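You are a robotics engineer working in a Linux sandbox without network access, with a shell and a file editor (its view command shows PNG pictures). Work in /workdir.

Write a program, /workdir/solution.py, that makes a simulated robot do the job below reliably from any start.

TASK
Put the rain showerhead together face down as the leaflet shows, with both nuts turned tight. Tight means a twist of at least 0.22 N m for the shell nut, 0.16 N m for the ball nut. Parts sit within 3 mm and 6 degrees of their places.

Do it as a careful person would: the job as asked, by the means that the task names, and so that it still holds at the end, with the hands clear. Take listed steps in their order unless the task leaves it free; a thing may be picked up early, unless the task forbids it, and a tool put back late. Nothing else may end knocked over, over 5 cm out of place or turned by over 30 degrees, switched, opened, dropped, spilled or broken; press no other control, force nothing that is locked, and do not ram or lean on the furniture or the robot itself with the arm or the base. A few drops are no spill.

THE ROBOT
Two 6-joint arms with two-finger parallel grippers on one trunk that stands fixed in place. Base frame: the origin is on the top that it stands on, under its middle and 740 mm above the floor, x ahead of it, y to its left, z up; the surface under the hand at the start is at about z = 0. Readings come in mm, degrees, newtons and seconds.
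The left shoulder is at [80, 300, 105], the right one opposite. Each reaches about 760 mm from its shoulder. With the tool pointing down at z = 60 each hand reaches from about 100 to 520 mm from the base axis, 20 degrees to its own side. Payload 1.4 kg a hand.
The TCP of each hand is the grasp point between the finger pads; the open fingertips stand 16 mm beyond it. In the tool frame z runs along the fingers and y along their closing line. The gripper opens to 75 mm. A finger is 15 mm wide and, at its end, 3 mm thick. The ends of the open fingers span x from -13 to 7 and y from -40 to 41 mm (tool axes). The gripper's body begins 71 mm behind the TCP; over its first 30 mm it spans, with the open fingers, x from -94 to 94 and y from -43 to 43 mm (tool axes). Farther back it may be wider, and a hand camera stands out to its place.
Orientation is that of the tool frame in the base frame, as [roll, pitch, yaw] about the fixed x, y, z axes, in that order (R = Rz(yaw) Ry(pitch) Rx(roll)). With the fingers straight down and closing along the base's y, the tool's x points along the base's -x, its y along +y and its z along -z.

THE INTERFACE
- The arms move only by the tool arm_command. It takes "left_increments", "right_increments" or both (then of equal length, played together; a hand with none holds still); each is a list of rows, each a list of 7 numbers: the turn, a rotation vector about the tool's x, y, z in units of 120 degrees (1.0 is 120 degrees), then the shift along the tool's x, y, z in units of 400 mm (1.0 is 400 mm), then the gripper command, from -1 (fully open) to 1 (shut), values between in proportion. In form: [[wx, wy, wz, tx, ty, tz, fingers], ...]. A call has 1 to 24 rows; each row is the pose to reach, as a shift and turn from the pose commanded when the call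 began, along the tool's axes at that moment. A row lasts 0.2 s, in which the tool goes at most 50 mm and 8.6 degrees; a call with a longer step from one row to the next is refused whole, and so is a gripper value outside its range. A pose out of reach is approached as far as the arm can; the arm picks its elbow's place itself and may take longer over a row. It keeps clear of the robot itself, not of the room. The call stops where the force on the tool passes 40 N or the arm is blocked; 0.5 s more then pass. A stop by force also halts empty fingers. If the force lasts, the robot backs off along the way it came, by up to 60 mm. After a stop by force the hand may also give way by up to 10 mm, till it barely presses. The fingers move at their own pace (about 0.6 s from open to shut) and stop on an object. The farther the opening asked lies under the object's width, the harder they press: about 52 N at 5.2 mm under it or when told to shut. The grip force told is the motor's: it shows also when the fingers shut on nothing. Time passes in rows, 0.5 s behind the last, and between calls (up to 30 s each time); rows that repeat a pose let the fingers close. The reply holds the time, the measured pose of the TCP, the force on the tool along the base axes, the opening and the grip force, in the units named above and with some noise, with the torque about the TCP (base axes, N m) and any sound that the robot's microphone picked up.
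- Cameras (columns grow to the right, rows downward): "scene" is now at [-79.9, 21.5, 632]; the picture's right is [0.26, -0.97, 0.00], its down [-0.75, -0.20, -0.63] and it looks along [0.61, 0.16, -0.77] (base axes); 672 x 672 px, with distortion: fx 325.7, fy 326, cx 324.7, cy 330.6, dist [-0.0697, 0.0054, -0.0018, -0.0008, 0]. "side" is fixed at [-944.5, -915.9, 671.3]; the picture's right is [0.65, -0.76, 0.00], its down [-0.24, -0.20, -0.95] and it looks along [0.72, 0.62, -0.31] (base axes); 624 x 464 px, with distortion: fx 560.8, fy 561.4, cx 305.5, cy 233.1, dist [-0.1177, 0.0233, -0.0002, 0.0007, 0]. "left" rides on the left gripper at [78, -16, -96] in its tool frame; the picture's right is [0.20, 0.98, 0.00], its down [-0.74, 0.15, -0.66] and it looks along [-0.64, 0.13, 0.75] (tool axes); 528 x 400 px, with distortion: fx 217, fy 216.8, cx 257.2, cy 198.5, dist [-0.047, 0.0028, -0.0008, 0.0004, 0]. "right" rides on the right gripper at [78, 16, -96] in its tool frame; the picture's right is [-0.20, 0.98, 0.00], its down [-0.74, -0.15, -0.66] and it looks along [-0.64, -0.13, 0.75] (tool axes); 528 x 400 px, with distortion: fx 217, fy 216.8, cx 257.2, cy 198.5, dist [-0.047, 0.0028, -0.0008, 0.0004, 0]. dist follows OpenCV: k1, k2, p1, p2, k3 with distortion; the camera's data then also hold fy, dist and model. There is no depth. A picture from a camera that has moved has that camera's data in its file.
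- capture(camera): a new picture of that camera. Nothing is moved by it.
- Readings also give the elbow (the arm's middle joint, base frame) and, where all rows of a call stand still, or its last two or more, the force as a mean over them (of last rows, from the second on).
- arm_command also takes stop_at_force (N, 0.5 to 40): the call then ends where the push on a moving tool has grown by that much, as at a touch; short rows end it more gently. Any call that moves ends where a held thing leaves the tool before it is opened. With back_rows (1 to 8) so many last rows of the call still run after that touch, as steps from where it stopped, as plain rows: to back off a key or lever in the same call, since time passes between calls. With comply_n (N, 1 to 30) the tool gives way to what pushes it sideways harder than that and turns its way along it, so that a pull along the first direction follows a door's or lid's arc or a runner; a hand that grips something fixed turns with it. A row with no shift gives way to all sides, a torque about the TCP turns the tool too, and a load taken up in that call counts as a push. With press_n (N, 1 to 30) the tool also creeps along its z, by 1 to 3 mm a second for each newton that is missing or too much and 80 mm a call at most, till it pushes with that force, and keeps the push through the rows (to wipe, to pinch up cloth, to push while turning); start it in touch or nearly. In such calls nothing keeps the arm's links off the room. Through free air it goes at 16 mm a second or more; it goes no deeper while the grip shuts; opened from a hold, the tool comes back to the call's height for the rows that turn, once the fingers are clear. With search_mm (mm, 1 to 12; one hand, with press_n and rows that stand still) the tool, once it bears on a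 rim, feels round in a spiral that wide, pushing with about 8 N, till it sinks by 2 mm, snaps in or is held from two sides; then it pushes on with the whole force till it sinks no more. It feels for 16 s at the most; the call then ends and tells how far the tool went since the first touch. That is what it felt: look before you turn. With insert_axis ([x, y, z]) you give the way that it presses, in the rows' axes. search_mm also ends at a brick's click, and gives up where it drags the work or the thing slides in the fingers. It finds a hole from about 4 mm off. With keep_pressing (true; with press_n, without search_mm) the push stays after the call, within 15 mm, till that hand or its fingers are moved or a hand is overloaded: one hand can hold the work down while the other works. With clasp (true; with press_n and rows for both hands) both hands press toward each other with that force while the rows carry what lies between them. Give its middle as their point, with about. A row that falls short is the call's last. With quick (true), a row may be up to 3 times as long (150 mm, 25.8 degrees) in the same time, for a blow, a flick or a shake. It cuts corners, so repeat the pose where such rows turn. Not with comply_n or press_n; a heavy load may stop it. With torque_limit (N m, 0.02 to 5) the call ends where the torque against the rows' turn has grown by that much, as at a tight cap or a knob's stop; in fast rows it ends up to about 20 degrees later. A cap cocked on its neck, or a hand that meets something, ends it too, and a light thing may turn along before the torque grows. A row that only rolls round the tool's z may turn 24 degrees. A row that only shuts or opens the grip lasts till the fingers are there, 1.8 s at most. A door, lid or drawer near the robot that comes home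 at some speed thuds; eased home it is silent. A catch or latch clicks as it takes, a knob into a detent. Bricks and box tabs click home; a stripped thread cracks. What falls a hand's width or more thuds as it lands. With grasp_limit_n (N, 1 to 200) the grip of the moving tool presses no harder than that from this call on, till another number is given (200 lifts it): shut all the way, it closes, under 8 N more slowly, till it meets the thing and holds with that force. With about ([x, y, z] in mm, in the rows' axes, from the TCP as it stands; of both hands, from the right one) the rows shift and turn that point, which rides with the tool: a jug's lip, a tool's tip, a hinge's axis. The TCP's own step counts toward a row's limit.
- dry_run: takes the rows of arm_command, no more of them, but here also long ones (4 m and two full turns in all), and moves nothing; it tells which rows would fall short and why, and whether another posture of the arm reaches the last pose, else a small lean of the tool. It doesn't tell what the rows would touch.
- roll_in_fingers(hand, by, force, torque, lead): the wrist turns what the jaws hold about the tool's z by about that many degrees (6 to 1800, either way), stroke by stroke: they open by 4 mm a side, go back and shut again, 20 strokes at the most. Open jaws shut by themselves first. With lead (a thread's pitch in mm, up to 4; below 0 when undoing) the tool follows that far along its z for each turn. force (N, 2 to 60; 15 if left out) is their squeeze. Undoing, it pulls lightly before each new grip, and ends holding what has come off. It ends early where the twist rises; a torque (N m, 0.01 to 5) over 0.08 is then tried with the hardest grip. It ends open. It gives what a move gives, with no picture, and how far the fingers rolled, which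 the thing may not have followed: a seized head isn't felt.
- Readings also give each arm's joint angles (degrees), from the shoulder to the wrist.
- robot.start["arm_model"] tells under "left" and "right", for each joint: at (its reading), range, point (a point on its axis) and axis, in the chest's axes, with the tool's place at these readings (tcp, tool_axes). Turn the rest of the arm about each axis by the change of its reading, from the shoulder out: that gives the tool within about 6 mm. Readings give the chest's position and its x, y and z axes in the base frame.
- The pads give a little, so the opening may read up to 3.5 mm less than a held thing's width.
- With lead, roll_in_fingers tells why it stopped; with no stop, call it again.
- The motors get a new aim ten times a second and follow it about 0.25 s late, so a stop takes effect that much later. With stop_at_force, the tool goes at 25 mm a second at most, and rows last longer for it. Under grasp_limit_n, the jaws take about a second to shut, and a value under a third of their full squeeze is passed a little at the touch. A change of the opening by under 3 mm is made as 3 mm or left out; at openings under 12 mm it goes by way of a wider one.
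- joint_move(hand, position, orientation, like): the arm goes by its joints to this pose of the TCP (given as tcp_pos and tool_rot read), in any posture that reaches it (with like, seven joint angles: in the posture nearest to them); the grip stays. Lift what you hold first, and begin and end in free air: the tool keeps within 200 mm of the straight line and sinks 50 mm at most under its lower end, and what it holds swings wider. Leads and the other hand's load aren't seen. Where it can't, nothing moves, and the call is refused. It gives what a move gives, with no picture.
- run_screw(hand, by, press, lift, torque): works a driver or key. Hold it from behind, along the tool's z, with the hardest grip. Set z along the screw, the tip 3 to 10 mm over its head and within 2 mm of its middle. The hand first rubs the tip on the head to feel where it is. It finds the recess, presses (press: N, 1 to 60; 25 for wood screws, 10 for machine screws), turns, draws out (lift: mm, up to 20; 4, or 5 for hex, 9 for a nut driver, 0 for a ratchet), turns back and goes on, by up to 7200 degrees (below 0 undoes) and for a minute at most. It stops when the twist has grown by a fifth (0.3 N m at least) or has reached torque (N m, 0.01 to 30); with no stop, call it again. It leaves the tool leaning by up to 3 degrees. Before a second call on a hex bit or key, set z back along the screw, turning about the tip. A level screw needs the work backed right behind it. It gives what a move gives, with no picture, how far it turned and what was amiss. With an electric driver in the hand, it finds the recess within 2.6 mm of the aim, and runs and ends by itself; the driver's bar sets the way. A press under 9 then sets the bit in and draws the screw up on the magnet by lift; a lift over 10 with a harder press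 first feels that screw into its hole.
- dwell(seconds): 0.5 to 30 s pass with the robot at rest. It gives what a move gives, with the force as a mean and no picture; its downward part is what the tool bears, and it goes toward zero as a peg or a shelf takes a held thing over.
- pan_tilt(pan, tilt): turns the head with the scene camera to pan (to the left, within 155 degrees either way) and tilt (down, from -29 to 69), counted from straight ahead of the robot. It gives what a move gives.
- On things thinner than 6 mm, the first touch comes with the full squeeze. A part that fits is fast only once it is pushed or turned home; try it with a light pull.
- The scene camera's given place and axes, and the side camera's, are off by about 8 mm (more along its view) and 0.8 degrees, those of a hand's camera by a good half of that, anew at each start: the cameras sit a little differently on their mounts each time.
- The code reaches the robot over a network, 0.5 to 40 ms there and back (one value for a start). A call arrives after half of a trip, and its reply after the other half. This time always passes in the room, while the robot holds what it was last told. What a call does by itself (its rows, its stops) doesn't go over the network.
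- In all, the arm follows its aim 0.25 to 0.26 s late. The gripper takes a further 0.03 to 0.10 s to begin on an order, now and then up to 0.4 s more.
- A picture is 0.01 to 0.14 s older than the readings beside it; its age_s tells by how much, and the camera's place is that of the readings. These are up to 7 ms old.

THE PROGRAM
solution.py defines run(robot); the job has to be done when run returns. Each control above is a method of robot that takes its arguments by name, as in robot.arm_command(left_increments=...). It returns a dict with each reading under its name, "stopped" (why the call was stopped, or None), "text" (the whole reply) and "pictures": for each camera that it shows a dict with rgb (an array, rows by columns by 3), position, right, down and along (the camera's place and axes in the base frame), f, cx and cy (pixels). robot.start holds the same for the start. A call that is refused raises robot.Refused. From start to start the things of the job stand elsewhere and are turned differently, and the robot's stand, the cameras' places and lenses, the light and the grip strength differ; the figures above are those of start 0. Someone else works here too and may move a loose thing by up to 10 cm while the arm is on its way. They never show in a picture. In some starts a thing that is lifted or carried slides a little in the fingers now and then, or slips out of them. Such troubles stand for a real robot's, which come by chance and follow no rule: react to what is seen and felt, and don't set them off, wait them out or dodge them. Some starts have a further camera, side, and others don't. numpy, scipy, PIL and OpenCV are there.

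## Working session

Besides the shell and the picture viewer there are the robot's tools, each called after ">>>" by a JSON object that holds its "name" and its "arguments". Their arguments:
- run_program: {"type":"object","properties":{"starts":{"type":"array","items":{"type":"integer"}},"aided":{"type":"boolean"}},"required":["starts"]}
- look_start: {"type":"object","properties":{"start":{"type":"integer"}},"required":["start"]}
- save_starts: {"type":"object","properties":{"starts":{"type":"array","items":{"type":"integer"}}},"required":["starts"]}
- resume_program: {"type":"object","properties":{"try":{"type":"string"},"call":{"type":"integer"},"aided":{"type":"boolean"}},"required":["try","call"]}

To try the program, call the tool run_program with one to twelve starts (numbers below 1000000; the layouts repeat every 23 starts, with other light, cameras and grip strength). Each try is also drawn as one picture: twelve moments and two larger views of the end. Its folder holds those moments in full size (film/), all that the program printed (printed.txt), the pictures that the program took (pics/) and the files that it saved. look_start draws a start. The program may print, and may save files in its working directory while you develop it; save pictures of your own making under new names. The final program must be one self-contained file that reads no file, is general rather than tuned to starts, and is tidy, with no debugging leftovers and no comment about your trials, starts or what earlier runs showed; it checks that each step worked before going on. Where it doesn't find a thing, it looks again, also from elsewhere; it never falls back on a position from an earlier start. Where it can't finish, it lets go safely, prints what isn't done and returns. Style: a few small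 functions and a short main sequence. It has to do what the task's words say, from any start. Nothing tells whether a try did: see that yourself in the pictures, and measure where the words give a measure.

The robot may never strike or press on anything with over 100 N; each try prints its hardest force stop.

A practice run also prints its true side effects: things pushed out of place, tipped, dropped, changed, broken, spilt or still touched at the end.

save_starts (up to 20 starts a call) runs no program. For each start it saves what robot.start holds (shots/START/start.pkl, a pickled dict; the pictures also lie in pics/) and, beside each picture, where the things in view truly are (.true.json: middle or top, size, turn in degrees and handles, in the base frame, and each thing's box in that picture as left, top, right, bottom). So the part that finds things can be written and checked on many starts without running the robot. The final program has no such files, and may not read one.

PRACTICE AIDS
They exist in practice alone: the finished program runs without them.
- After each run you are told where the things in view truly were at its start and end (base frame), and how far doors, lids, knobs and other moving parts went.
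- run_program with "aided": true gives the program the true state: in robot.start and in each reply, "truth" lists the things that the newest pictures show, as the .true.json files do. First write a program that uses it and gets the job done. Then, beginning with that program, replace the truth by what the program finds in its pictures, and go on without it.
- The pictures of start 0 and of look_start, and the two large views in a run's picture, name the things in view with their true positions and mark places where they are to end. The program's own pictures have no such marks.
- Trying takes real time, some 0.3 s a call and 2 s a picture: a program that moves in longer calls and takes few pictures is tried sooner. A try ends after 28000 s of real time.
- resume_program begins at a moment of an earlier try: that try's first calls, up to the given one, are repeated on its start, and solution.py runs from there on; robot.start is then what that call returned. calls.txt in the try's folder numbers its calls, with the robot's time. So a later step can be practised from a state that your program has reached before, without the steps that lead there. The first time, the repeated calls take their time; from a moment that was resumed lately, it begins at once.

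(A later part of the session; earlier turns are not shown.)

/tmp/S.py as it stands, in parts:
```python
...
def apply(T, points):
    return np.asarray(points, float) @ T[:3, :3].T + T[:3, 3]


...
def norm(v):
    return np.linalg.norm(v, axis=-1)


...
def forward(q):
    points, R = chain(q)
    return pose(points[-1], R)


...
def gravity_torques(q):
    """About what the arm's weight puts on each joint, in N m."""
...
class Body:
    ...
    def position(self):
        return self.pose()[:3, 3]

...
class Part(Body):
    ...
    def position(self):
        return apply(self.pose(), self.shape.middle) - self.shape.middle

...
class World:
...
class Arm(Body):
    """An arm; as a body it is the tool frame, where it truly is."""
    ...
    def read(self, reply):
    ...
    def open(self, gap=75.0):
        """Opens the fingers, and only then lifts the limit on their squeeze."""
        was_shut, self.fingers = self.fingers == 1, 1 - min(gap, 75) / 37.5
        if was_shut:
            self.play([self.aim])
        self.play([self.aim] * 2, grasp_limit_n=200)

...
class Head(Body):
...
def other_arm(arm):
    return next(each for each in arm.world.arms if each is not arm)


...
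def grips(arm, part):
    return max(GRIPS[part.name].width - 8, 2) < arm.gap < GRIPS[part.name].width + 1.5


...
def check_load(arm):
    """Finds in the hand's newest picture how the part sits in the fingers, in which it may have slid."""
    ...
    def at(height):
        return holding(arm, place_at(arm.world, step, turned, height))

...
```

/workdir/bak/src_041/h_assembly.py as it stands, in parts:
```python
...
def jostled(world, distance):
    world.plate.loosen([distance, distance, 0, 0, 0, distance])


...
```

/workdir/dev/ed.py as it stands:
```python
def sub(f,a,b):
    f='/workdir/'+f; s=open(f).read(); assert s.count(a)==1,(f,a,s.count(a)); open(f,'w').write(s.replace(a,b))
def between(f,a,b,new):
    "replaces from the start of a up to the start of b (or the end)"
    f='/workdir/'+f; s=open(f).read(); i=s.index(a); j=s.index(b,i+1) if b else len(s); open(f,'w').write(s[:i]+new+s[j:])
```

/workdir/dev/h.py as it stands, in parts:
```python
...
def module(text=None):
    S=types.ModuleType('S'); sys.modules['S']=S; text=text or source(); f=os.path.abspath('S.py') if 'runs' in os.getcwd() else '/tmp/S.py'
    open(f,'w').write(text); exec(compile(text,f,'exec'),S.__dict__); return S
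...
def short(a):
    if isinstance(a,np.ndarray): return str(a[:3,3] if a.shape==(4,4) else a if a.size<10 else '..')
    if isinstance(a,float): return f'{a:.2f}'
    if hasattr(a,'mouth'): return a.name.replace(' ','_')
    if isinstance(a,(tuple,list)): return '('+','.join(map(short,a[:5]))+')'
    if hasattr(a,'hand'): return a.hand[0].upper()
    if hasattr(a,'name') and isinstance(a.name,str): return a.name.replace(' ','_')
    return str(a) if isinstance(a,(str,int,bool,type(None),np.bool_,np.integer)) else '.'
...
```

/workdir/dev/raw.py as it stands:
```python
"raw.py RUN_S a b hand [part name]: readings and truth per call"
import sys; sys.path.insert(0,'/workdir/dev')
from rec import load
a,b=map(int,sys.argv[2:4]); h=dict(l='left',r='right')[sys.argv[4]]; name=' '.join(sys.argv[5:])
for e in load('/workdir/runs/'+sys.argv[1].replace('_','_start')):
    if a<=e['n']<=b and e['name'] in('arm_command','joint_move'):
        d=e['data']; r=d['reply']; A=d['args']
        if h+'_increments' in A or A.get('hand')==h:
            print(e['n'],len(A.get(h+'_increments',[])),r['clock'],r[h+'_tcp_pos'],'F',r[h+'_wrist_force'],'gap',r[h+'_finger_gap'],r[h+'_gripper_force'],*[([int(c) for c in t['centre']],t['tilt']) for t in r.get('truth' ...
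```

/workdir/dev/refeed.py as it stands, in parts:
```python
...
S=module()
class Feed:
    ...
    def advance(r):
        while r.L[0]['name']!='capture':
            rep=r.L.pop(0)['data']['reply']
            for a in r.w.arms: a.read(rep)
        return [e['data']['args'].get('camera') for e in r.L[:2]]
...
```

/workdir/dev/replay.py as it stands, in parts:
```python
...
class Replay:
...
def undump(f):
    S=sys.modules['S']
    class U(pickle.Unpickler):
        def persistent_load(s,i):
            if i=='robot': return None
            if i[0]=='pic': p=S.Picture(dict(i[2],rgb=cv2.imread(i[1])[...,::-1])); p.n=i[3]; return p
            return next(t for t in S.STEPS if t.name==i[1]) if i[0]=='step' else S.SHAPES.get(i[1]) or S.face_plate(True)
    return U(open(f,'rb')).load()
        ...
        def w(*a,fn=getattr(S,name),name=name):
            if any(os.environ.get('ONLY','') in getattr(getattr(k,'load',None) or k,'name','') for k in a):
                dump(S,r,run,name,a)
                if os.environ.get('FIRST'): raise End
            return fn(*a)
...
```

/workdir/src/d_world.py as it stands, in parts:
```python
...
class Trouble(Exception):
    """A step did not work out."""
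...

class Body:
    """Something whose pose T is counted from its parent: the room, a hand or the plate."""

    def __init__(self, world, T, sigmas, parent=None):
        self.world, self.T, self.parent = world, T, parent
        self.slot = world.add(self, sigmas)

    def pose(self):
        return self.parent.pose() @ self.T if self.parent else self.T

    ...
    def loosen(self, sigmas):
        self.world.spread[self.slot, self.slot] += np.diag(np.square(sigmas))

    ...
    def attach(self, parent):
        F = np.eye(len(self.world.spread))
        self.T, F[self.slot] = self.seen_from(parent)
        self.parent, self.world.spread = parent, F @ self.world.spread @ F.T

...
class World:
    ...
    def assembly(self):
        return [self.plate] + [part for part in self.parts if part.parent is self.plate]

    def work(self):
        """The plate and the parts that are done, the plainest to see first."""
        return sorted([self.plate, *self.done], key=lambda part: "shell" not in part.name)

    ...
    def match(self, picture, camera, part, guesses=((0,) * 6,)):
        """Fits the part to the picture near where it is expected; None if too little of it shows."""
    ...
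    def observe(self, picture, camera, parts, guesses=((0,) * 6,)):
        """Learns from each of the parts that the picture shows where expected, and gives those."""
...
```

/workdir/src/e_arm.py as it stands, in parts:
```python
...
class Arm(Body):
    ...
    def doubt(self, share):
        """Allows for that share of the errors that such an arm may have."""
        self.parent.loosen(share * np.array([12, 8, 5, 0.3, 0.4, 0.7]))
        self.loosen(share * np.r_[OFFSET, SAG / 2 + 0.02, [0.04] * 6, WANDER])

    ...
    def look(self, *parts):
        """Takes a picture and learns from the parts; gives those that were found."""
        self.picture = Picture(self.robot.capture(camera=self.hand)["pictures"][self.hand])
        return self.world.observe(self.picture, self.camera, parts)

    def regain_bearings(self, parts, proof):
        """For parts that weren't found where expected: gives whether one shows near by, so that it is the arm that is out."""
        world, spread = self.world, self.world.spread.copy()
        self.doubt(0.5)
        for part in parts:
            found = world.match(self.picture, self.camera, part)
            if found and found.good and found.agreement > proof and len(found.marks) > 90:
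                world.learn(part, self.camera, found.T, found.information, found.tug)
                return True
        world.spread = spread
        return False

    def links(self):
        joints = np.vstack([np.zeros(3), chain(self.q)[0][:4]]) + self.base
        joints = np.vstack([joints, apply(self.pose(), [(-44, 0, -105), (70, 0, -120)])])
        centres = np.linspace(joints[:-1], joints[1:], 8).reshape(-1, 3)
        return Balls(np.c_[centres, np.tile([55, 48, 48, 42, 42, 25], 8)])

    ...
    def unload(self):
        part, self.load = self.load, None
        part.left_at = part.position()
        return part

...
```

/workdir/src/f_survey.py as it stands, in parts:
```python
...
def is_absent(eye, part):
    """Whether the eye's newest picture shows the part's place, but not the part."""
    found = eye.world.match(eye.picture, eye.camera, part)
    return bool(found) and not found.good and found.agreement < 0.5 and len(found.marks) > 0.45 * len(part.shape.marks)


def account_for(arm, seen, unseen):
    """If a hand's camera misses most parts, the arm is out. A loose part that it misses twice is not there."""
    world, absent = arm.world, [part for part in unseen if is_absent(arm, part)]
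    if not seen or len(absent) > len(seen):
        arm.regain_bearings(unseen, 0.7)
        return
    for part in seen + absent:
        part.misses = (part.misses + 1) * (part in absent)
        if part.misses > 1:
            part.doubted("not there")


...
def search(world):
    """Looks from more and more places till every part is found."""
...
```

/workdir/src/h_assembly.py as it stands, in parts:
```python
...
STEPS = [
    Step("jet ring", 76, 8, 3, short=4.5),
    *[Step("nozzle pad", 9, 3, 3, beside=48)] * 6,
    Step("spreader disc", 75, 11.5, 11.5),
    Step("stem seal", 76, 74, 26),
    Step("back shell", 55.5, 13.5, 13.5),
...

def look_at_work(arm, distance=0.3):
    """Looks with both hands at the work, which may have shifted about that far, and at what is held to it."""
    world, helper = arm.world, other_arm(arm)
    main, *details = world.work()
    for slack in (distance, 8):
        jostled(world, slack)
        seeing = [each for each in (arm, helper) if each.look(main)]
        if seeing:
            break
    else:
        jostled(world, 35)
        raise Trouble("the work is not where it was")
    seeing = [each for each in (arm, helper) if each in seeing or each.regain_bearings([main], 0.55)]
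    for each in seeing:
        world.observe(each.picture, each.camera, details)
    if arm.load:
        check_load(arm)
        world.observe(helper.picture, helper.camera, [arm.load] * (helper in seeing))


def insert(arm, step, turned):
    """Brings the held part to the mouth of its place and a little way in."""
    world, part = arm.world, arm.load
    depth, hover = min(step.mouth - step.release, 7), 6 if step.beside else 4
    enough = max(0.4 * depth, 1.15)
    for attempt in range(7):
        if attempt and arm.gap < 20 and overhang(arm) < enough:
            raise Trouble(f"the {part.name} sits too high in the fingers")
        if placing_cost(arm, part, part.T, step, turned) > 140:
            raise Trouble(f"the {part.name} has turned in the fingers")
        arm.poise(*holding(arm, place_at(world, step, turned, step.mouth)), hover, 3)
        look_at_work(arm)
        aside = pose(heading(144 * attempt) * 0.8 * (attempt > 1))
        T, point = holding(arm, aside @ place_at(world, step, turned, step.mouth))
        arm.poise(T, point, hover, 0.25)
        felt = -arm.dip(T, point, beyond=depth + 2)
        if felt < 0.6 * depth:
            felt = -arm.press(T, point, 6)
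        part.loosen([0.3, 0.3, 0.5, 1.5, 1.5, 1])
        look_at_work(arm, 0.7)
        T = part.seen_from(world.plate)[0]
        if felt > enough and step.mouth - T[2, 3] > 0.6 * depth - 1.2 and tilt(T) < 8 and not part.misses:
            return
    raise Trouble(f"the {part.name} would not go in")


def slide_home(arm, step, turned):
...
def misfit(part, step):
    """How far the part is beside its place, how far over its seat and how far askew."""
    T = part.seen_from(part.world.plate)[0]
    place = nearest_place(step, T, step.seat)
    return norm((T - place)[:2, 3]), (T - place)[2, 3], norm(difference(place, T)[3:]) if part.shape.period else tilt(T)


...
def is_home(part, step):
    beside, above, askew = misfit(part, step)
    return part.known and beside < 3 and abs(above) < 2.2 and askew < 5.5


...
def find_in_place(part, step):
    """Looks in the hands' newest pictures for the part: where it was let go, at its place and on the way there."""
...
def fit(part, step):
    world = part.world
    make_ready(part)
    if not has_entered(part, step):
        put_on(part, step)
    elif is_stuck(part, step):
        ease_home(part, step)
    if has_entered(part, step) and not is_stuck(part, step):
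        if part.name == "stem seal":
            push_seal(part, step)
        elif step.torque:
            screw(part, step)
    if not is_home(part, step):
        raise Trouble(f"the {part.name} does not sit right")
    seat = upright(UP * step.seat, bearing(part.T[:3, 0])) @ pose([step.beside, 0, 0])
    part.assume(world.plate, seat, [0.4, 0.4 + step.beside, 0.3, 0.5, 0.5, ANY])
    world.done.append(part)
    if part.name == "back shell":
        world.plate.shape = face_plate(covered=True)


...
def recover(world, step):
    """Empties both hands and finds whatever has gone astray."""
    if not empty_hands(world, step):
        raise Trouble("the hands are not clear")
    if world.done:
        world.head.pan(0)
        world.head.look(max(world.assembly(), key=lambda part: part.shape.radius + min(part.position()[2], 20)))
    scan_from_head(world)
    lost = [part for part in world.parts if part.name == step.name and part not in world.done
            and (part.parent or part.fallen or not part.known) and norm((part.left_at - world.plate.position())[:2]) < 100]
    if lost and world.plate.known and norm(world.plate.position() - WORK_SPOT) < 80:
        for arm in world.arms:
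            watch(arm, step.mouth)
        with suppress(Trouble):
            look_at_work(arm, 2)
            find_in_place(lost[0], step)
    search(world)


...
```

View /workdir/m1.png

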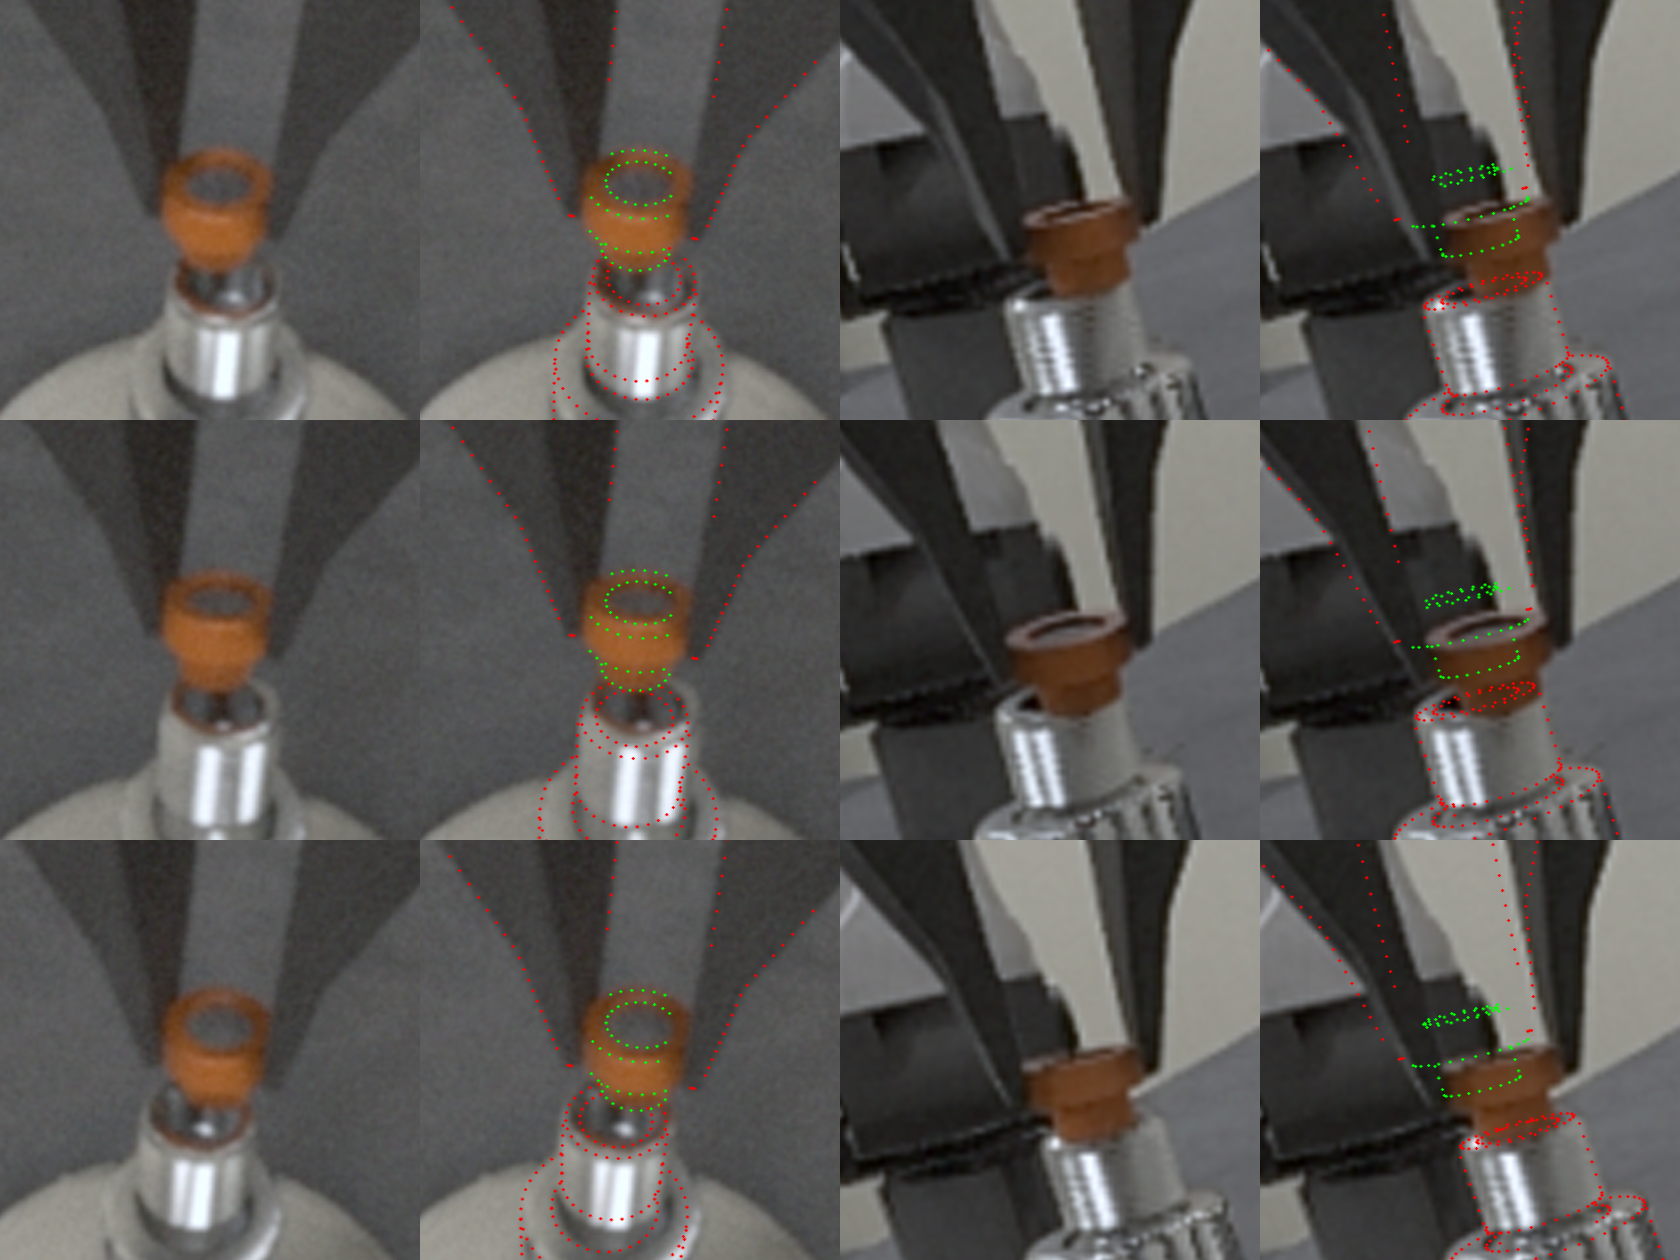

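```bash
cd /workdir/dev && cat > drift.py <<'E'
"how the believed place of a hand at fixed joint angles changes in a run. usage: drift.py RUN_startS DUMP a b"
from replay import *
run='/workdir/runs/'+sys.argv[1]; S=module(open(run+'/S.py').read()); r=Replay(run); S.print=lambda *a:0
(arm,*_),_=undump(f'/workdir/dumps/{sys.argv[2]}.pkl'); q,hand=arm.q,arm.hand; a,b=map(int,sys.argv[3:5])
learn=S.World.learn
def l(w,body,other,*k):
    A=[x for x in w.arms if x.hand==hand][0]; at=lambda:(A.parent.T@S.forward(q+A.errors[0]+A.errors[1]*S.gravity_torques(q)))[:3,3]; p=at(); learn(w,body,other,*k)
    if r.n>b: raise End
    if r.n>=a and S.norm(at()-p)>.5: print(r.n,short(body),short(getattr(other,'parent',None)),sys._getframe(1).f_code.co_name,at()-p,at())
S.World.learn=l
try: S.run(r)
except End: pass
E
python drift.py 058_start115 check_load_058_start115_1158 540 1550 | head -70; ./T 058_115 1128 1150 170 | head -20
```

```text
548 face_plate L observe [-0.6  0.5 -0. ] [238.9  10.  146. ]
616 face_plate R observe [-0.2  0.5 -0.1] [238.7   9.7 145.8]
775 back_shell L regain_bearings [0.3 0.7 1.3] [239.1  11.4 147.3]
775 face_plate L observe [-0.7 -0.2  0.6] [238.4  11.1 147.8]
796 back_shell L observe [-0.2  0.2 -0.7] [238.3  12.2 146.8]
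1133 back_shell L regain_bearings [-7.4  2.4  7.2] [231.8  14.8 153.3]
1133 shell_nut L observe [-1.2 -0.4 -0. ] [230.6  14.4 153.2]
1133 ball_joint R observe [ 0.6  0.8 -0. ] [231.4  15.5 153.2]
1133 ball_nut R find_in_place [1.8 0.2 0.5] [233.4  15.7 153.8]
1140 inlet_strainer L observe [ 0.2 -0.5 -1.2] [233.5  15.2 152.6]
1155 back_shell L regain_bearings [-2.2  5.9  0.2] [231.   20.8 152.8]
1155 ball_joint R observe [-0.6  0.3 -0. ] [230.2  21.3 152.8]
1157 back_shell L observe [ 0.1 -0.4 -0.4] [230.6  20.8 152.4]
1158 shell_nut L observe [-1.9 -1.1  0.1] [229.   19.6 152.5]
1158 ball_joint L observe [0.8 0.3 0.5] [229.9  19.9 153.1]
1158 ball_joint R observe [ 0.1  0.6 -0. ] [229.8  20.5 153. ]
1169 back_shell L observe [ 0.6  0.2 -0.2] [230.5  20.5 152.8]
1170 inlet_strainer R observe [-0.   0.4 -0.6] [230.7  20.8 152.1]
1181 ball_joint L observe [-0.1  0.   0.9] [230.3  20.8 153. ]
1181 ball_nut L observe [-0.3  0.1  0.6] [229.9  20.9 153.6]
1199 back_shell L observe [ 0.6  0.3 -0.1] [230.   21.1 153.5]
1321 back_shell . observe [ 0.5 -0.2 -0. ] [231.8  22.4 153.5]
1525 back_shell L regain_bearings [10.2 -0.6 -2. ] [241.1  20.9 151.4]
1525 ball_joint R observe [0.  1.1 0. ] [241.1  21.6 151.4]
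1525 shell_nut L observe [0.7 0.9 0.8] [241.8  22.6 152.2]
1525 ball_joint L observe [-0.5 -0.5 -1.7] [241.2  22.1 150.5]
1525 ball_nut L observe [-15.5   2.1   2.8] [225.7  24.2 153.3]
1525 inlet_strainer L observe [ 1.  -1.  -0.2] [226.7  23.2 153.1]
1529 ball_joint L observe [ 0.1 -0.1 -0.6] [227.2  23.5 152.2]
1529 ball_nut L observe [-0.3  0.1 -0.5] [227.   23.6 151.7]
1529 inlet_strainer L observe [ 1.1  0.  -0.5] [228.1  23.6 151.2]
1535 ball_nut L observe [-0.2  0.1 -0.7] [228.5  23.7 150.6]
1542 ball_nut L observe [-0.1  0.4 -0.7] [228.6  24.2 150. ]
1131 1382 travel R [294.6 -249.5 146.7] [2] [3. 2.9 0. ]
1131 1382 watch R 121 [2] [-25.9 -337. 175.8]
1131 1382 >inspect L ball_nut ball_nut
1132 1382 look L #bashel:0.52/6
1133 1382 look R bashel:0.87/1
1133 1382 look L shnut:0.61/1/c0.7 #bajoin:0.48/30
1133 1382 look R shnut:0.84/1 bajoin:0.64/2
1133 1382 find_in_place ball_nut ball_nut [0] (0.95,-0.63,1.72) TRUE r 0.0 z [67.0, 99.0] y-21 t0 plate [233.0, 13.0] y127
1133 1382 CHECKPOINT 1133 inlet strainer
1133 1382 >fit inlet_strainer inlet_strainer
1133 1382 choose_grasp inlet_strainer (15,25,0,35,-10) . = (10.54,53.74,15,L) [0]
1133 1382 >take_hold inlet_strainer (10.54,53.74,15,L)
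1135 1388 travel R [249.3 -316.6 140. ] [2] [4.5 1.6 1.9]
1138 1394 travel L [285. 607.4 61.2] [3] [2.1 -3.1 0.4]
1140 1395 look L
1140 1395 look L instra:0.80/14
1142 1397 look L instra:0.70/1
1144 1400 dip L [284.2 609.9 26.9] [1.2 0. 16. ] = -0.25 [1] [-0.3 0.5 -0.3] [-2.6 -4.5 1. ] 
1145 1402 shut L 15 [1] 18.00 13.30
1145 1402 take_hold = L [12]
```

```bash
cd /workdir/dev && cat > regains.py <<'E'
"every regain_bearings of a run. usage: regains.py RUN_startS"
from replay import *
run='/workdir/runs/'+sys.argv[1]; S=module(open(run+'/S.py').read()); r=Replay(run); S.print=lambda *a:0
rb=S.Arm.regain_bearings; mt=S.World.match; M=[]
def m(*a):
    f=mt(*a); M.append(f); return f
S.World.match=m
d=lambda f: f"{'' if f.good else '#'}{f.agreement:.2f}/{f.surprise:.0f}/{len(f.marks)}" if f else 'none'
def g(arm,parts,proof):
    if not parts: return rb(arm,parts,proof)
    plain=mt(arm.world,arm.picture,arm.camera,parts[0]); p=arm.position(); ok=rb(arm,parts,proof)
    if ok or proof<.6: print(sys.argv[1],r.n,short(arm),'load' if arm.load else '-',short(parts[0]),proof,'plain',d(plain),'wide',d(M[-1]),ok,f'{S.norm(arm.position()-p):.1f}',flush=True)
    return ok
S.Arm.regain_bearings=g
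try: S.run(r)
except End: pass
E
(ls ../runs | grep '^05[78]_' | xargs -P2 -n1 python regains.py > /tmp/regains.txt 2>&1); sort /tmp/regains.txt | head -70
```

```text
Still running in the background as job /tmp/bash_jobs.1000/7c21b5312490 (pid 21788).
```

```bash
sort /tmp/regains.txt | head -70; wc -l /tmp/regains.txt
```

```text
057_start100 967 L - back_shell 0.55 plain 0.60/6/119 wide #0.38/5/119 False 0.0
057_start101 546 L load face_plate 0.55 plain none wide none False 0.0
057_start101 551 L load face_plate 0.55 plain none wide none False 0.0
057_start101 707 L - back_shell 0.55 plain 0.64/5/113 wide 0.57/1/113 True 1.3
057_start101 946 L - back_shell 0.55 plain 0.55/9/118 wide #0.39/9/118 False 0.0
057_start102 529 L load face_plate 0.55 plain none wide none False 0.0
057_start102 942 L - back_shell 0.55 plain 0.61/6/113 wide #0.28/17/113 False 0.0
057_start103 1033 L load back_shell 0.55 plain 0.61/9/83 wide 0.67/14/83 False 0.0
057_start103 190 L - face_plate 0.55 plain #0.41/1/153 wide #0.43/1/153 False 0.0
057_start103 452 L load face_plate 0.55 plain 0.47/4/44 wide 0.56/4/44 False 0.0
057_start103 574 L load face_plate 0.55 plain none wide none False 0.0
057_start103 590 L load face_plate 0.55 plain 0.65/2/41 wide #0.48/4/41 False 0.0
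057_start104 507 L load face_plate 0.55 plain none wide none False 0.0
057_start104 511 L load face_plate 0.55 plain none wide none False 0.0
057_start104 668 L - back_shell 0.55 plain 0.62/4/112 wide 0.63/1/112 True 1.9
057_start106 637 L load face_plate 0.55 plain 0.72/1/62 wide 0.74/2/62 False 0.0
057_start106 640 L load face_plate 0.55 plain 0.61/1/104 wide 0.56/1/104 True 0.9
057_start106 796 L - back_shell 0.55 plain 0.65/5/98 wide 0.65/0/98 True 2.0
057_start107 1030 L - back_shell 0.55 plain #0.50/34/107 wide #0.51/8/107 False 0.0
057_start107 634 L load face_plate 0.55 plain none wide none False 0.0
057_start107 790 L - back_shell 0.55 plain 0.63/4/111 wide 0.56/1/111 True 2.0
057_start108 1038 L - back_shell 0.55 plain 0.44/10/92 wide 0.58/11/92 True 7.1
057_start108 1058 L load back_shell 0.55 plain 0.49/9/65 wide 0.52/5/65 False 0.0
057_start108 1072 L load back_shell 0.55 plain 0.45/2/72 wide #0.49/1/72 False 0.0
057_start108 1087 L - back_shell 0.55 plain none wide none False 0.0
057_start108 597 L load face_plate 0.55 plain none wide none False 0.0
057_start109 575 L load face_plate 0.55 plain 0.45/4/102 wide #0.48/2/102 False 0.0
057_start109 728 L - back_shell 0.55 plain 0.64/2/116 wide 0.65/1/116 True 1.3
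057_start94 1049 L - back_shell 0.55 plain 0.63/10/106 wide 0.67/1/106 True 2.4
057_start94 1076 L - back_shell 0.55 plain #0.26/13/127 wide 0.73/5/127 True 3.2
057_start94 655 L load face_plate 0.55 plain 0.59/5/22 wide #0.65/2/22 False 0.0
057_start94 658 L load face_plate 0.55 plain 0.47/10/43 wide #0.45/1/43 False 0.0
057_start94 663 L load face_plate 0.55 plain 0.52/8/68 wide #0.46/4/68 False 0.0
057_start94 812 L - back_shell 0.55 plain 0.60/2/104 wide 0.60/0/104 True 1.0
058_start105 1010 L - back_shell 0.55 plain 0.67/9/118 wide #0.37/4/118 False 0.0
058_start110 1079 L - back_shell 0.55 plain 0.60/6/115 wide 0.58/0/115 True 1.8
058_start110 610 L load face_plate 0.55 plain none wide none False 0.0
058_start110 613 L load face_plate 0.55 plain none wide none False 0.0
058_start110 631 R - face_plate 0.55 plain #0.41/3/70 wide #0.47/1/70 False 0.0
058_start110 770 L - back_shell 0.55 plain 0.69/3/104 wide 0.61/3/104 True 2.8
058_start111 1018 L - back_shell 0.55 plain #0.62/69/118 wide #0.44/10/118 False 0.0
058_start111 578 L load face_plate 0.55 plain none wide none False 0.0
058_start111 590 L load face_plate 0.55 plain #0.39/3/61 wide #0.43/6/61 False 0.0
058_start111 771 L - back_shell 0.55 plain 0.63/3/110 wide 0.66/0/110 True 1.6
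058_start112 893 L - back_shell 0.55 plain 0.67/2/115 wide 0.66/0/115 True 0.8
058_start113 503 L load face_plate 0.55 plain #0.38/1/68 wide #0.50/1/68 False 0.0
058_start113 796 L - back_shell 0.55 plain 0.58/5/100 wide 0.57/0/100 True 2.0
058_start114 1003 L - back_shell 0.55 plain 0.61/9/117 wide #0.36/17/117 False 0.0
058_start114 767 L - back_shell 0.55 plain 0.63/3/118 wide 0.64/1/118 True 2.8
058_start115 1133 L - back_shell 0.55 plain 0.47/6/116 wide 0.71/8/116 True 10.3
058_start115 1155 L load back_shell 0.55 plain 0.68/14/101 wide 0.67/5/101 True 6.3
058_start115 1431 L load back_shell 0.55 plain 0.44/12/104 wide #0.49/6/104 False 0.0
058_start115 1438 L - back_shell 0.55 plain #0.37/16/108 wide 0.53/9/108 False 0.0
058_start115 1454 L - back_shell 0.55 plain #0.43/18/99 wide #0.49/7/99 False 0.0
058_start115 1525 L - back_shell 0.55 plain #0.19/7/131 wide 0.57/5/131 True 11.9
058_start115 304 L - face_plate 0.55 plain #0.36/4/312 wide #0.36/1/312 False 0.0
058_start115 308 L - face_plate 0.55 plain #0.38/3/293 wide #0.40/1/293 False 0.0
058_start115 315 L - face_plate 0.55 plain #0.38/3/277 wide #0.37/1/277 False 0.0
058_start115 322 L - face_plate 0.55 plain #0.37/4/286 wide #0.38/1/286 False 0.0
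058_start115 377 L - face_plate 0.55 plain #0.42/1/142 wide #0.42/0/142 False 0.0
058_start115 519 L load face_plate 0.55 plain 0.49/5/109 wide 0.63/5/109 True 1.2
058_start115 632 L load face_plate 0.55 plain 0.42/5/97 wide #0.39/1/97 False 0.0
058_start115 775 L - back_shell 0.55 plain 0.60/4/109 wide 0.61/1/109 True 1.0
058_start116 1045 L - back_shell 0.55 plain 0.52/6/119 wide #0.36/2/119 False 0.0
058_start116 622 L load face_plate 0.55 plain none wide none False 0.0
058_start116 627 L load face_plate 0.55 plain #0.44/16/23 wide #0.65/0/23 False 0.0
058_start116 797 L - back_shell 0.55 plain 0.52/4/111 wide 0.52/1/111 False 0.0
058_start117 553 L load face_plate 0.55 plain #0.42/8/59 wide #0.45/2/59 False 0.0
058_start117 707 L - back_shell 0.55 plain 0.56/6/110 wide 0.57/1/110 True 2.0
058_start117 948 L - back_shell 0.55 plain 0.62/8/119 wide 0.57/1/119 True 2.2
79 /tmp/regains.txt
```

```bash
cd /workdir && cat > /tmp/e.py <<'E'
import sys; sys.path.insert(0,'/workdir/dev')
from ed import *
between('src/e_arm.py','    def regain_bearings','    def links','''    def regain_bearings(self, eye, parts, proof):
        """Looks farther afield for parts that the eye misses. If one shows plainly, it is this arm that is out."""
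        world, spread = self.world, self.world.spread.copy()
        self.doubt(0.5)
        for part in parts:
            found = world.match(eye.picture, eye.camera, part)
            if plainness(found) > proof:
                return world.learn(part, eye.camera, found.T, found.information, found.tug)
        world.spread = spread

''')
sub('src/d_world.py','''class Body:
''','''def plainness(found):
    """How plainly a picture shows a part. Few marks agree more easily by chance."""
    return found.agreement - 10 / len(found.marks) if found and found.good else 0


class Body:
''')
sub('src/f_survey.py','arm.regain_bearings(unseen, 0.7)','arm.regain_bearings(arm, unseen, 0.63)')
between('src/h_assembly.py','def look_at_work','def insert','''def look_at_work(arm, distance=0.3):
    """Looks with both hands at the work, which may have shifted about that far, and at what is held to it."""
    world, helper = arm.world, other_arm(arm)
    main, *details = world.work()
    for slack in (distance, 8):
        jostled(world, slack)
        arm.look()
        helper.look()
        eyes = sorted(world.arms, key=lambda eye: -plainness(world.match(eye.picture, eye.camera, main)))
        seeing = [eye for eye in eyes if world.observe(eye.picture, eye.camera, [main])]
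        if seeing:
            break
    else:
        jostled(world, 35)
        raise Trouble("the work is not where it was")
    for eye in seeing:
        world.observe(eye.picture, eye.camera, details)
    if arm.load:
        check_load(arm)
        world.observe(helper.picture, helper.camera, [arm.load] * (helper in seeing))


def realign(arm):
    """After a setback: sees whether an arm is out, where the newest pictures miss the work or the held part."""
    helper, main = other_arm(arm), arm.world.work()[0]
    for suspect, eye, part, proof in ((helper, helper, main, 0.5), (arm, helper, arm.load, 0.55), (arm, arm, main, 0.5)):
        if part and not part.misses and is_absent(eye, part):
            suspect.regain_bearings(eye, [part], proof)


''')
sub('src/h_assembly.py','''not part.misses:
            return
''','''not part.misses:
            return
        if attempt:
            realign(arm)
''')
sub('src/h_assembly.py','''            look_at_work(arm, 2)
''','''            look_at_work(arm, 2)
            realign(arm)
''')
E
python /tmp/e.py; cd dev; cat > refeed2.py <<'E'
"from a dump: feeds the recorded moves and picture pairs of one step to the current look_at_work. usage: refeed2.py DUMP nlooks [realign from look]"
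from refeed import *
import re
def go(f,looks,again):
    (arm,*_),_=undump(f); w=arm.world; run=re.search(r'\d{3}_start\d+',f).group(); r=Feed('/workdir/runs/'+run,int(f[-8:-4]),w)
    for p in w.parts: p.__dict__.pop('squash',0)
    for a in w.arms: a.robot=r
    m=S.World.match
    def mm(s,pic,cam,part,*a):
        f=m(s,pic,cam,part,*a)
        if f and sys._getframe(1).f_code.co_name not in('<lambda>','check_load'): print(f"{cam.parent.hand[0]}:{'' if f.good else '#'}{part.name[:1]+part.name.split()[1][:3]} {f.agreement:.2f}/{f.surprise:.0f}/{len(f.marks)}",end=' ')
        return f
    S.World.match=mm
    for k in range(looks):
        if r.advance()!=[arm.hand,S.other_arm(arm).hand]: break
        if arm.load and not S.grips(arm,arm.load): p=arm.unload(); p.attach(w.plate); p.loosen([1,1,1.5,2,2,2])
        S.look_at_work(arm,.7)
        if k>=again and (k-again)%2==0: print('\n     RE',end=' '); S.realign(arm)
        e=''
        if arm.load:
            p=arm.load; t,pl=([t for t in r.truth if t['name']==n] for n in(p.name,'face plate'))
            if t and pl: e=S.apply(p.pose(),p.shape.middle)-S.apply(w.plate.pose(),S.UP*p.position()[2])*[1,1,0]-(t[0]['centre']-np.array(pl[0]['centre'])*[1,1,0])
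        print('\n  ',r.n,w.plate.position(),'load error',e)
    S.World.match=m
    if not arm.load and len(w.assembly())>len(w.work()):
        p=[p for p in w.assembly() if p not in w.work()][0]; step=S.STEPS[len(w.done)]; S.find_in_place(p,step); print(p.name,np.round(S.misfit(p,step),1))
go('/workdir/dumps/'+sys.argv[1]+'.pkl',int(sys.argv[2]),int(sys.argv[3]) if sys.argv[3:] else 99)
E
python refeed2.py look_at_work_058_start115_1156 9 3 | cut -c1-220; ls ../dumps | grep start94 | head -40 | tr '\n' ' '
```

```text
r:bshe 0.88/1/131 l:bshe 0.71/2/99 r:snut 0.88/0/93 r:bjoi 0.58/3/86 r:bnut 0.87/1/102 l:snut 0.42/7/67 l:bjoi 0.46/5/68 l:#bnut 0.29/2/97 r:#istr 0.38/14/65 
   1158 [231.5  16.3  -0.2] load error [-7.4  7.4  6.9]
r:bshe 0.88/1/131 l:bshe 0.63/4/93 r:snut 0.88/0/92 r:bjoi 0.47/4/86 r:bnut 0.85/1/102 l:snut 0.48/3/65 l:bjoi 0.50/2/79 l:bnut 0.47/16/96 r:#istr 0.53/33/51 
   1170 [232.1  16.1  -0.2] load error [-7.9  8.2  6.9]
r:bshe 0.91/1/129 l:bshe 0.64/10/94 r:snut 0.85/1/93 r:bjoi 0.48/3/86 r:bnut 0.88/2/102 l:#snut 0.37/1/66 l:bjoi 0.42/3/66 l:bnut 0.47/5/97 r:#istr 0.37/0/56 
   1181 [231.   16.3  -0.2] load error [-9.3  7.4  6.1]
r:bshe 0.89/1/131 l:bshe 0.61/15/88 r:snut 0.85/0/91 r:bjoi 0.50/4/86 r:bnut 0.81/2/101 l:#snut 0.40/3/65 l:bjoi 0.46/5/78 l:bnut 0.44/5/97 r:#istr 0.44/22/56 
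     RE r:bshe 0.88/1/131 r:#istr 0.44/22/56 r:istr 0.64/8/56 l:bshe 0.58/6/89 
   1200 [230.8  15.2  -0.3] load error [-7.3  7.4  2.9]
r:bshe 0.89/1/131 l:bshe 0.57/14/91 r:snut 0.84/0/91 r:bjoi 0.55/3/86 r:bnut 0.85/1/102 l:snut 0.45/3/66 l:#bjoi 0.22/13/67 l:bnut 0.43/4/98 r:istr 0.53/25/56 
   1204 [230.5  14.2  -0.2] load error [-7.7 13.1 -4. ]
r:bshe 0.90/1/132 l:bshe 0.57/11/88 r:snut 0.89/0/93 r:bjoi 0.60/2/64 r:bnut 0.80/1/100 l:snut 0.45/4/65 l:bjoi 0.57/2/55 l:bnut 0.47/1/98 r:istr 0.48/1/64 
     RE r:bshe 0.90/0/132 r:istr 0.46/0/62 l:bshe 0.56/8/88 
   1223 [230.7  14.6  -0.3] load error [-7.5 14.4 -3.1]
r:bshe 0.89/0/132 l:bshe 0.58/11/89 r:snut 0.88/0/93 r:bjoi 0.58/2/73 r:bnut 0.86/1/98 l:snut 0.44/1/66 l:bjoi 0.47/3/28 l:#bnut 0.28/2/99 r:#istr 0.39/2/68 
   1226 [230.2  13.9  -0.3] load error [-8.3 14.4 -4.2]
r:bshe 0.89/1/129 l:bshe 0.52/5/87 r:snut 0.87/0/92 r:#bjoi 0.54/29/65 r:bnut 0.80/1/98 l:snut 0.43/3/66 l:bjoi 0.55/5/52 l:#bnut 0.35/3/99 r:#istr 0.48/1/63 
     RE r:bshe 0.89/0/130 r:#istr 0.48/1/63 r:#istr 0.48/0/63 l:bshe 0.54/4/86 
   1245 [230.4  13.8  -0.3] load error [-7.3 13.6 -4.4]
r:bshe 0.91/0/130 l:bshe 0.57/10/90 r:snut 0.88/0/92 r:bjoi 0.69/2/73 r:bnut 0.85/1/97 l:snut 0.44/1/67 l:#bjoi 0.42/9/31 l:bnut 0.41/4/98 r:#istr 0.40/1/65 
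   1248 [230.   13.6  -0.3] load error [-6.1 14.2 -5.1]
slide_home_056_start94_0889.pkl 
```

```bash
cd /workdir && cat > /tmp/e.py <<'E'
import sys; sys.path.insert(0,'/workdir/dev')
from ed import *
between('src/e_arm.py','    def regain_bearings','    def links','''    def regain_bearings(self, parts, proof):
        """Looks farther afield for parts that the newest picture misses. If one shows plainly, it is the arm that is out."""
        world, spread = self.world, self.world.spread.copy()
        self.doubt(0.5)
        for part in parts:
            found = world.match(self.picture, self.camera, part)
            if plainness(found) > proof and len(found.marks) > 90:
                return world.learn(part, self.camera, found.T, found.information, found.tug)
        world.spread = spread

''')
sub('src/f_survey.py','arm.regain_bearings(arm, unseen, 0.63)','arm.regain_bearings(unseen, 0.62)')
between('src/h_assembly.py','def realign','def insert','''def realign(world):
    """After a setback: sees whether an arm is out whose newest picture misses the work."""
    for arm in world.arms:
        arm.regain_bearings([part for part in world.work()[:1] if is_absent(arm, part)], 0.5)


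''')
sub('src/h_assembly.py','''        if attempt:
            realign(arm)
''','''        if attempt:
            realign(world)
''')
sub('src/h_assembly.py','''            realign(arm)
''','''            realign(world)
''')
sub('src/h_assembly.py','''        if part.name == "stem seal":
            push_seal''','''        if part.name == "stem seal" and not is_home(part, step):
            push_seal''')
E
python /tmp/e.py; cd dev; ONLY='ball nut' python replay.py 058_start115 inspect; ls ../dumps | grep inspect_058; python refeed2.py inspect_058_start115_1131 1;  python refeed2.py slide_home_056_start94_0889 4 1 | cut -c1-200
```

```text
058_start115 1548 of 1550
inspect_058_start115_1044.pkl
inspect_058_start115_1131.pkl
r:bshe 0.87/1/133 l:bshe 0.47/7/116 r:snut 0.84/1/95 r:fpla 0.59/2/14 r:bjoi 0.70/1/91 l:snut 0.73/4/62 l:bjoi 0.60/2/81 
   1133 [232.7  16.6  -0.2] load error 
ball nut [ 0.3 -0.4  1.2]
r:bshe 0.82/0/133 l:bshe 0.70/1/108 r:snut 0.73/1/96 r:fpla 0.57/2/32 r:#bsea 0.62/5/21 r:bjoi 0.57/5/62 l:snut 0.70/1/87 l:bjoi 0.64/3/60 r:bnut 0.77/8/72 
   892 [226.5   7.9   0.3] load error 
r:bshe 0.78/0/134 l:bshe 0.70/2/108 r:snut 0.75/1/95 r:#fpla 0.39/1/18 r:bjoi 0.49/8/67 l:snut 0.56/1/84 l:bjoi 0.56/17/67 r:bnut 0.58/1/66 
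     RE Traceback (most recent call last):
  File "/workdir/dev/refeed2.py", line 27, in <module>
    go('/workdir/dumps/'+sys.argv[1]+'.pkl',int(sys.argv[2]),int(sys.argv[3]) if sys.argv[3:] else 99)
    ~~^^^^^^^^^^^^^^^^^^^^^^^^^^^^^^^^^^^^^^^^^^^^^^^^^^^^^^^^^^^^^^^^^^^^^^^^^^^^^^^^^^^^^^^^^^^^^^^^
  File "/workdir/dev/refeed2.py", line 18, in go
    if k>=again and (k-again)%2==0: print('\n     RE',end=' '); S.realign(arm)
                                                                ~~~~~~~~~^^^^^
  File "/tmp/S.py", line 1771, in realign
    for arm in world.arms:
               ^^^^^^^^^^
AttributeError: 'Arm' object has no attribute 'arms'
```

```bash
cd /workdir/dev && sed -i 's/S.realign(arm)/S.realign(w)/' refeed2.py; ./T 058_110 140 185 170 | grep -v " look " | head -40; grep -h "leant\|would meet the other" ../runs/05[2-8]*/trace.txt /dev/null -H | cut -c9-190 | head -30; python raw.py 058_110 164 174 l | cut -c1-150; python raw.py 058_110 164 174 r | cut -c1-150
```

```text
 142 175 load 0.83/2/120 [0.2 0.1 -0.2 0. -0.2 0. ]
 147 182 dip L [229. 1.1 95.8] [2. -0.1 20.1] 9 = -7.79 [1] [-7.9 0.3 -0.1] [-2.1 2.7 0.3] jet ring: est [229.8 -1.3 72.2] tilt 1.5 true [230 0 73] y142 t9
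 149 182 load 0.50/14/106 #0.37/3/106 0.89/2/85 [0.6 0.4 0.7 5.1 -9.5 0.5]
 152 184 load 0.83/2/124 [-0.4 -0.1 0.4 -0.4 0.9 0.4]
 155 188 dip L [231.1 -2.6 95.9] [0.8 0.2 19.9] 9 = -8.38 [1] [-8.4 -0.1 0.1] [-3.1 4.9 -0.7] jet ring: est [230.7 -2. 71.8] tilt 2.5 true [231 -1 72] y142 t10
 157 188 load 0.49/8/107 0.49/2/107 #0.49/11/62 [0.2 -0.1 1.6 1.7 -2.4 -0. ]
 157 188 >slide_home L jet_ring 320
 160 191 load 0.42/2/77 0.75/11/77 0.67/7/53 [-1.3 -1. -1. 7.8 -16.9 6.5]
 163 196 press L [235. -11.5 25.1] [2.1 -0.4 19.1] 7 = 1.66 [2] [5.5 4.6 -0.9] jet ring: est [232.6 -8.8 15.1] tilt 1.6 true [235 -8 23] y143 t5
 165 198 >inspect L jet_ring jet_ring
 167 198 find_in_place jet_ring jet_ring [0] (1.08,5.36,0.26) TRUE r 0.0 z [3.0, 12.0] y143 t0 plate [235.0, -7.0] y131
 167 198 !fit Trouble('the jet ring does not sit right')
 167 198 >recover . jet_ring
 170 206 TEXT the left forearm leant on something, up to 6 N
 170 206 travel L [249.3 316.6 140. ] [2] [1.5 0. 0.8]
 173 210 travel R [249.3 -316.6 140. ] [2] [-0.9 -0. -1. ]
 175 212 travel L [263.5 147.2 130. ] [2] [0.1 -1.6 3.8]
 175 212 watch L 76 [2] [-74.9 205.9 161.6]
 177 215 travel R [266.5 -160.7 132.6] [2] [-0.1 -1.2 0.8]
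 177 215 watch R 76 [2] [-75.1 -208.2 159.5]
 181 215 find_in_place jet_ring jet_ring [0] (0.14,0.31,0.17) TRUE r 0.0 z [3.0, 12.0] y141 t0 plate [251.0, 6.0] y129
 181 215 >search .
 183 220 travel L [249.3 316.6 140. ] [2] [0.3 0.1 1.1]
 185 222 travel R [249.3 -316.6 140. ] [2] [0.7 0.3 0.1]
 185 222 >fit jet_ring jet_ring
 185 222 CHECKPOINT 185 nozzle pad
 185 222 >fit nozzle_pad nozzle_pad

054_start87/trace.txt: 155  185   TEXT left hand out of reach, approached as far as the arm can: row 6 (row 6: the arm would meet the other arm; short by 3.0 mm and 4.0 degrees)
056_start89/trace.txt: 179  199   TEXT left hand out of reach, approached as far as the arm can: row 2 (row 2: the arm would meet the other arm; short by 14.0 mm and 1.0 degrees)
056_start89/trace.txt: 182  201  TEXT left hand out of reach, approached as far as the arm can: row 1 (row 1: the arm would meet the other arm; short by 4.0 mm and 1.0 degrees)
056_start93/trace.txt: 162  187   TEXT left hand out of reach, approached as far as the arm can: row 4 (row 4: the arm would meet the other arm; short by 4.0 mm and 5.0 degrees)
058_start110/trace.txt: 170  206   TEXT the left forearm leant on something, up to 6 N
058_start112/trace.txt: 169  185   TEXT left hand out of reach, approached as far as the arm can: row 2 (row 2: the arm would meet the other arm; short by 10.0 mm and 1.0 degrees)
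058_start112/trace.txt: 172  188  TEXT left hand out of reach, approached as far as the arm can: row 2 (row 2: the arm would meet the other arm; short by 12.0 mm and 0.0 degrees)
164 1 197.2 [234.3, -21.6, 28.7] F [-0.8, 1.7, -0.8] gap 61.9 0.1
165 2 198.2 [234.3, -21.7, 28.7] F [0.3, 1.5, 0.2] gap 61.9 0.2
168 2 202.0 [234.2, -21.7, 28.6] F [-2.4, 3.5, -0.9] gap 73.9 0.1
170 16 206.2 [248.1, 321.6, 141.8] F [3.4, -0.3, 4.0] gap 73.9 0.1
171 2 207.1 [412.2, -175.4, 133.1] F [-3.9, 0.3, -2.2] gap 74.8 0.1
173 12 210.1 [251.8, -311.1, 138.1] F [5.2, 1.4, 2.8] gap 74.8 0.0
```

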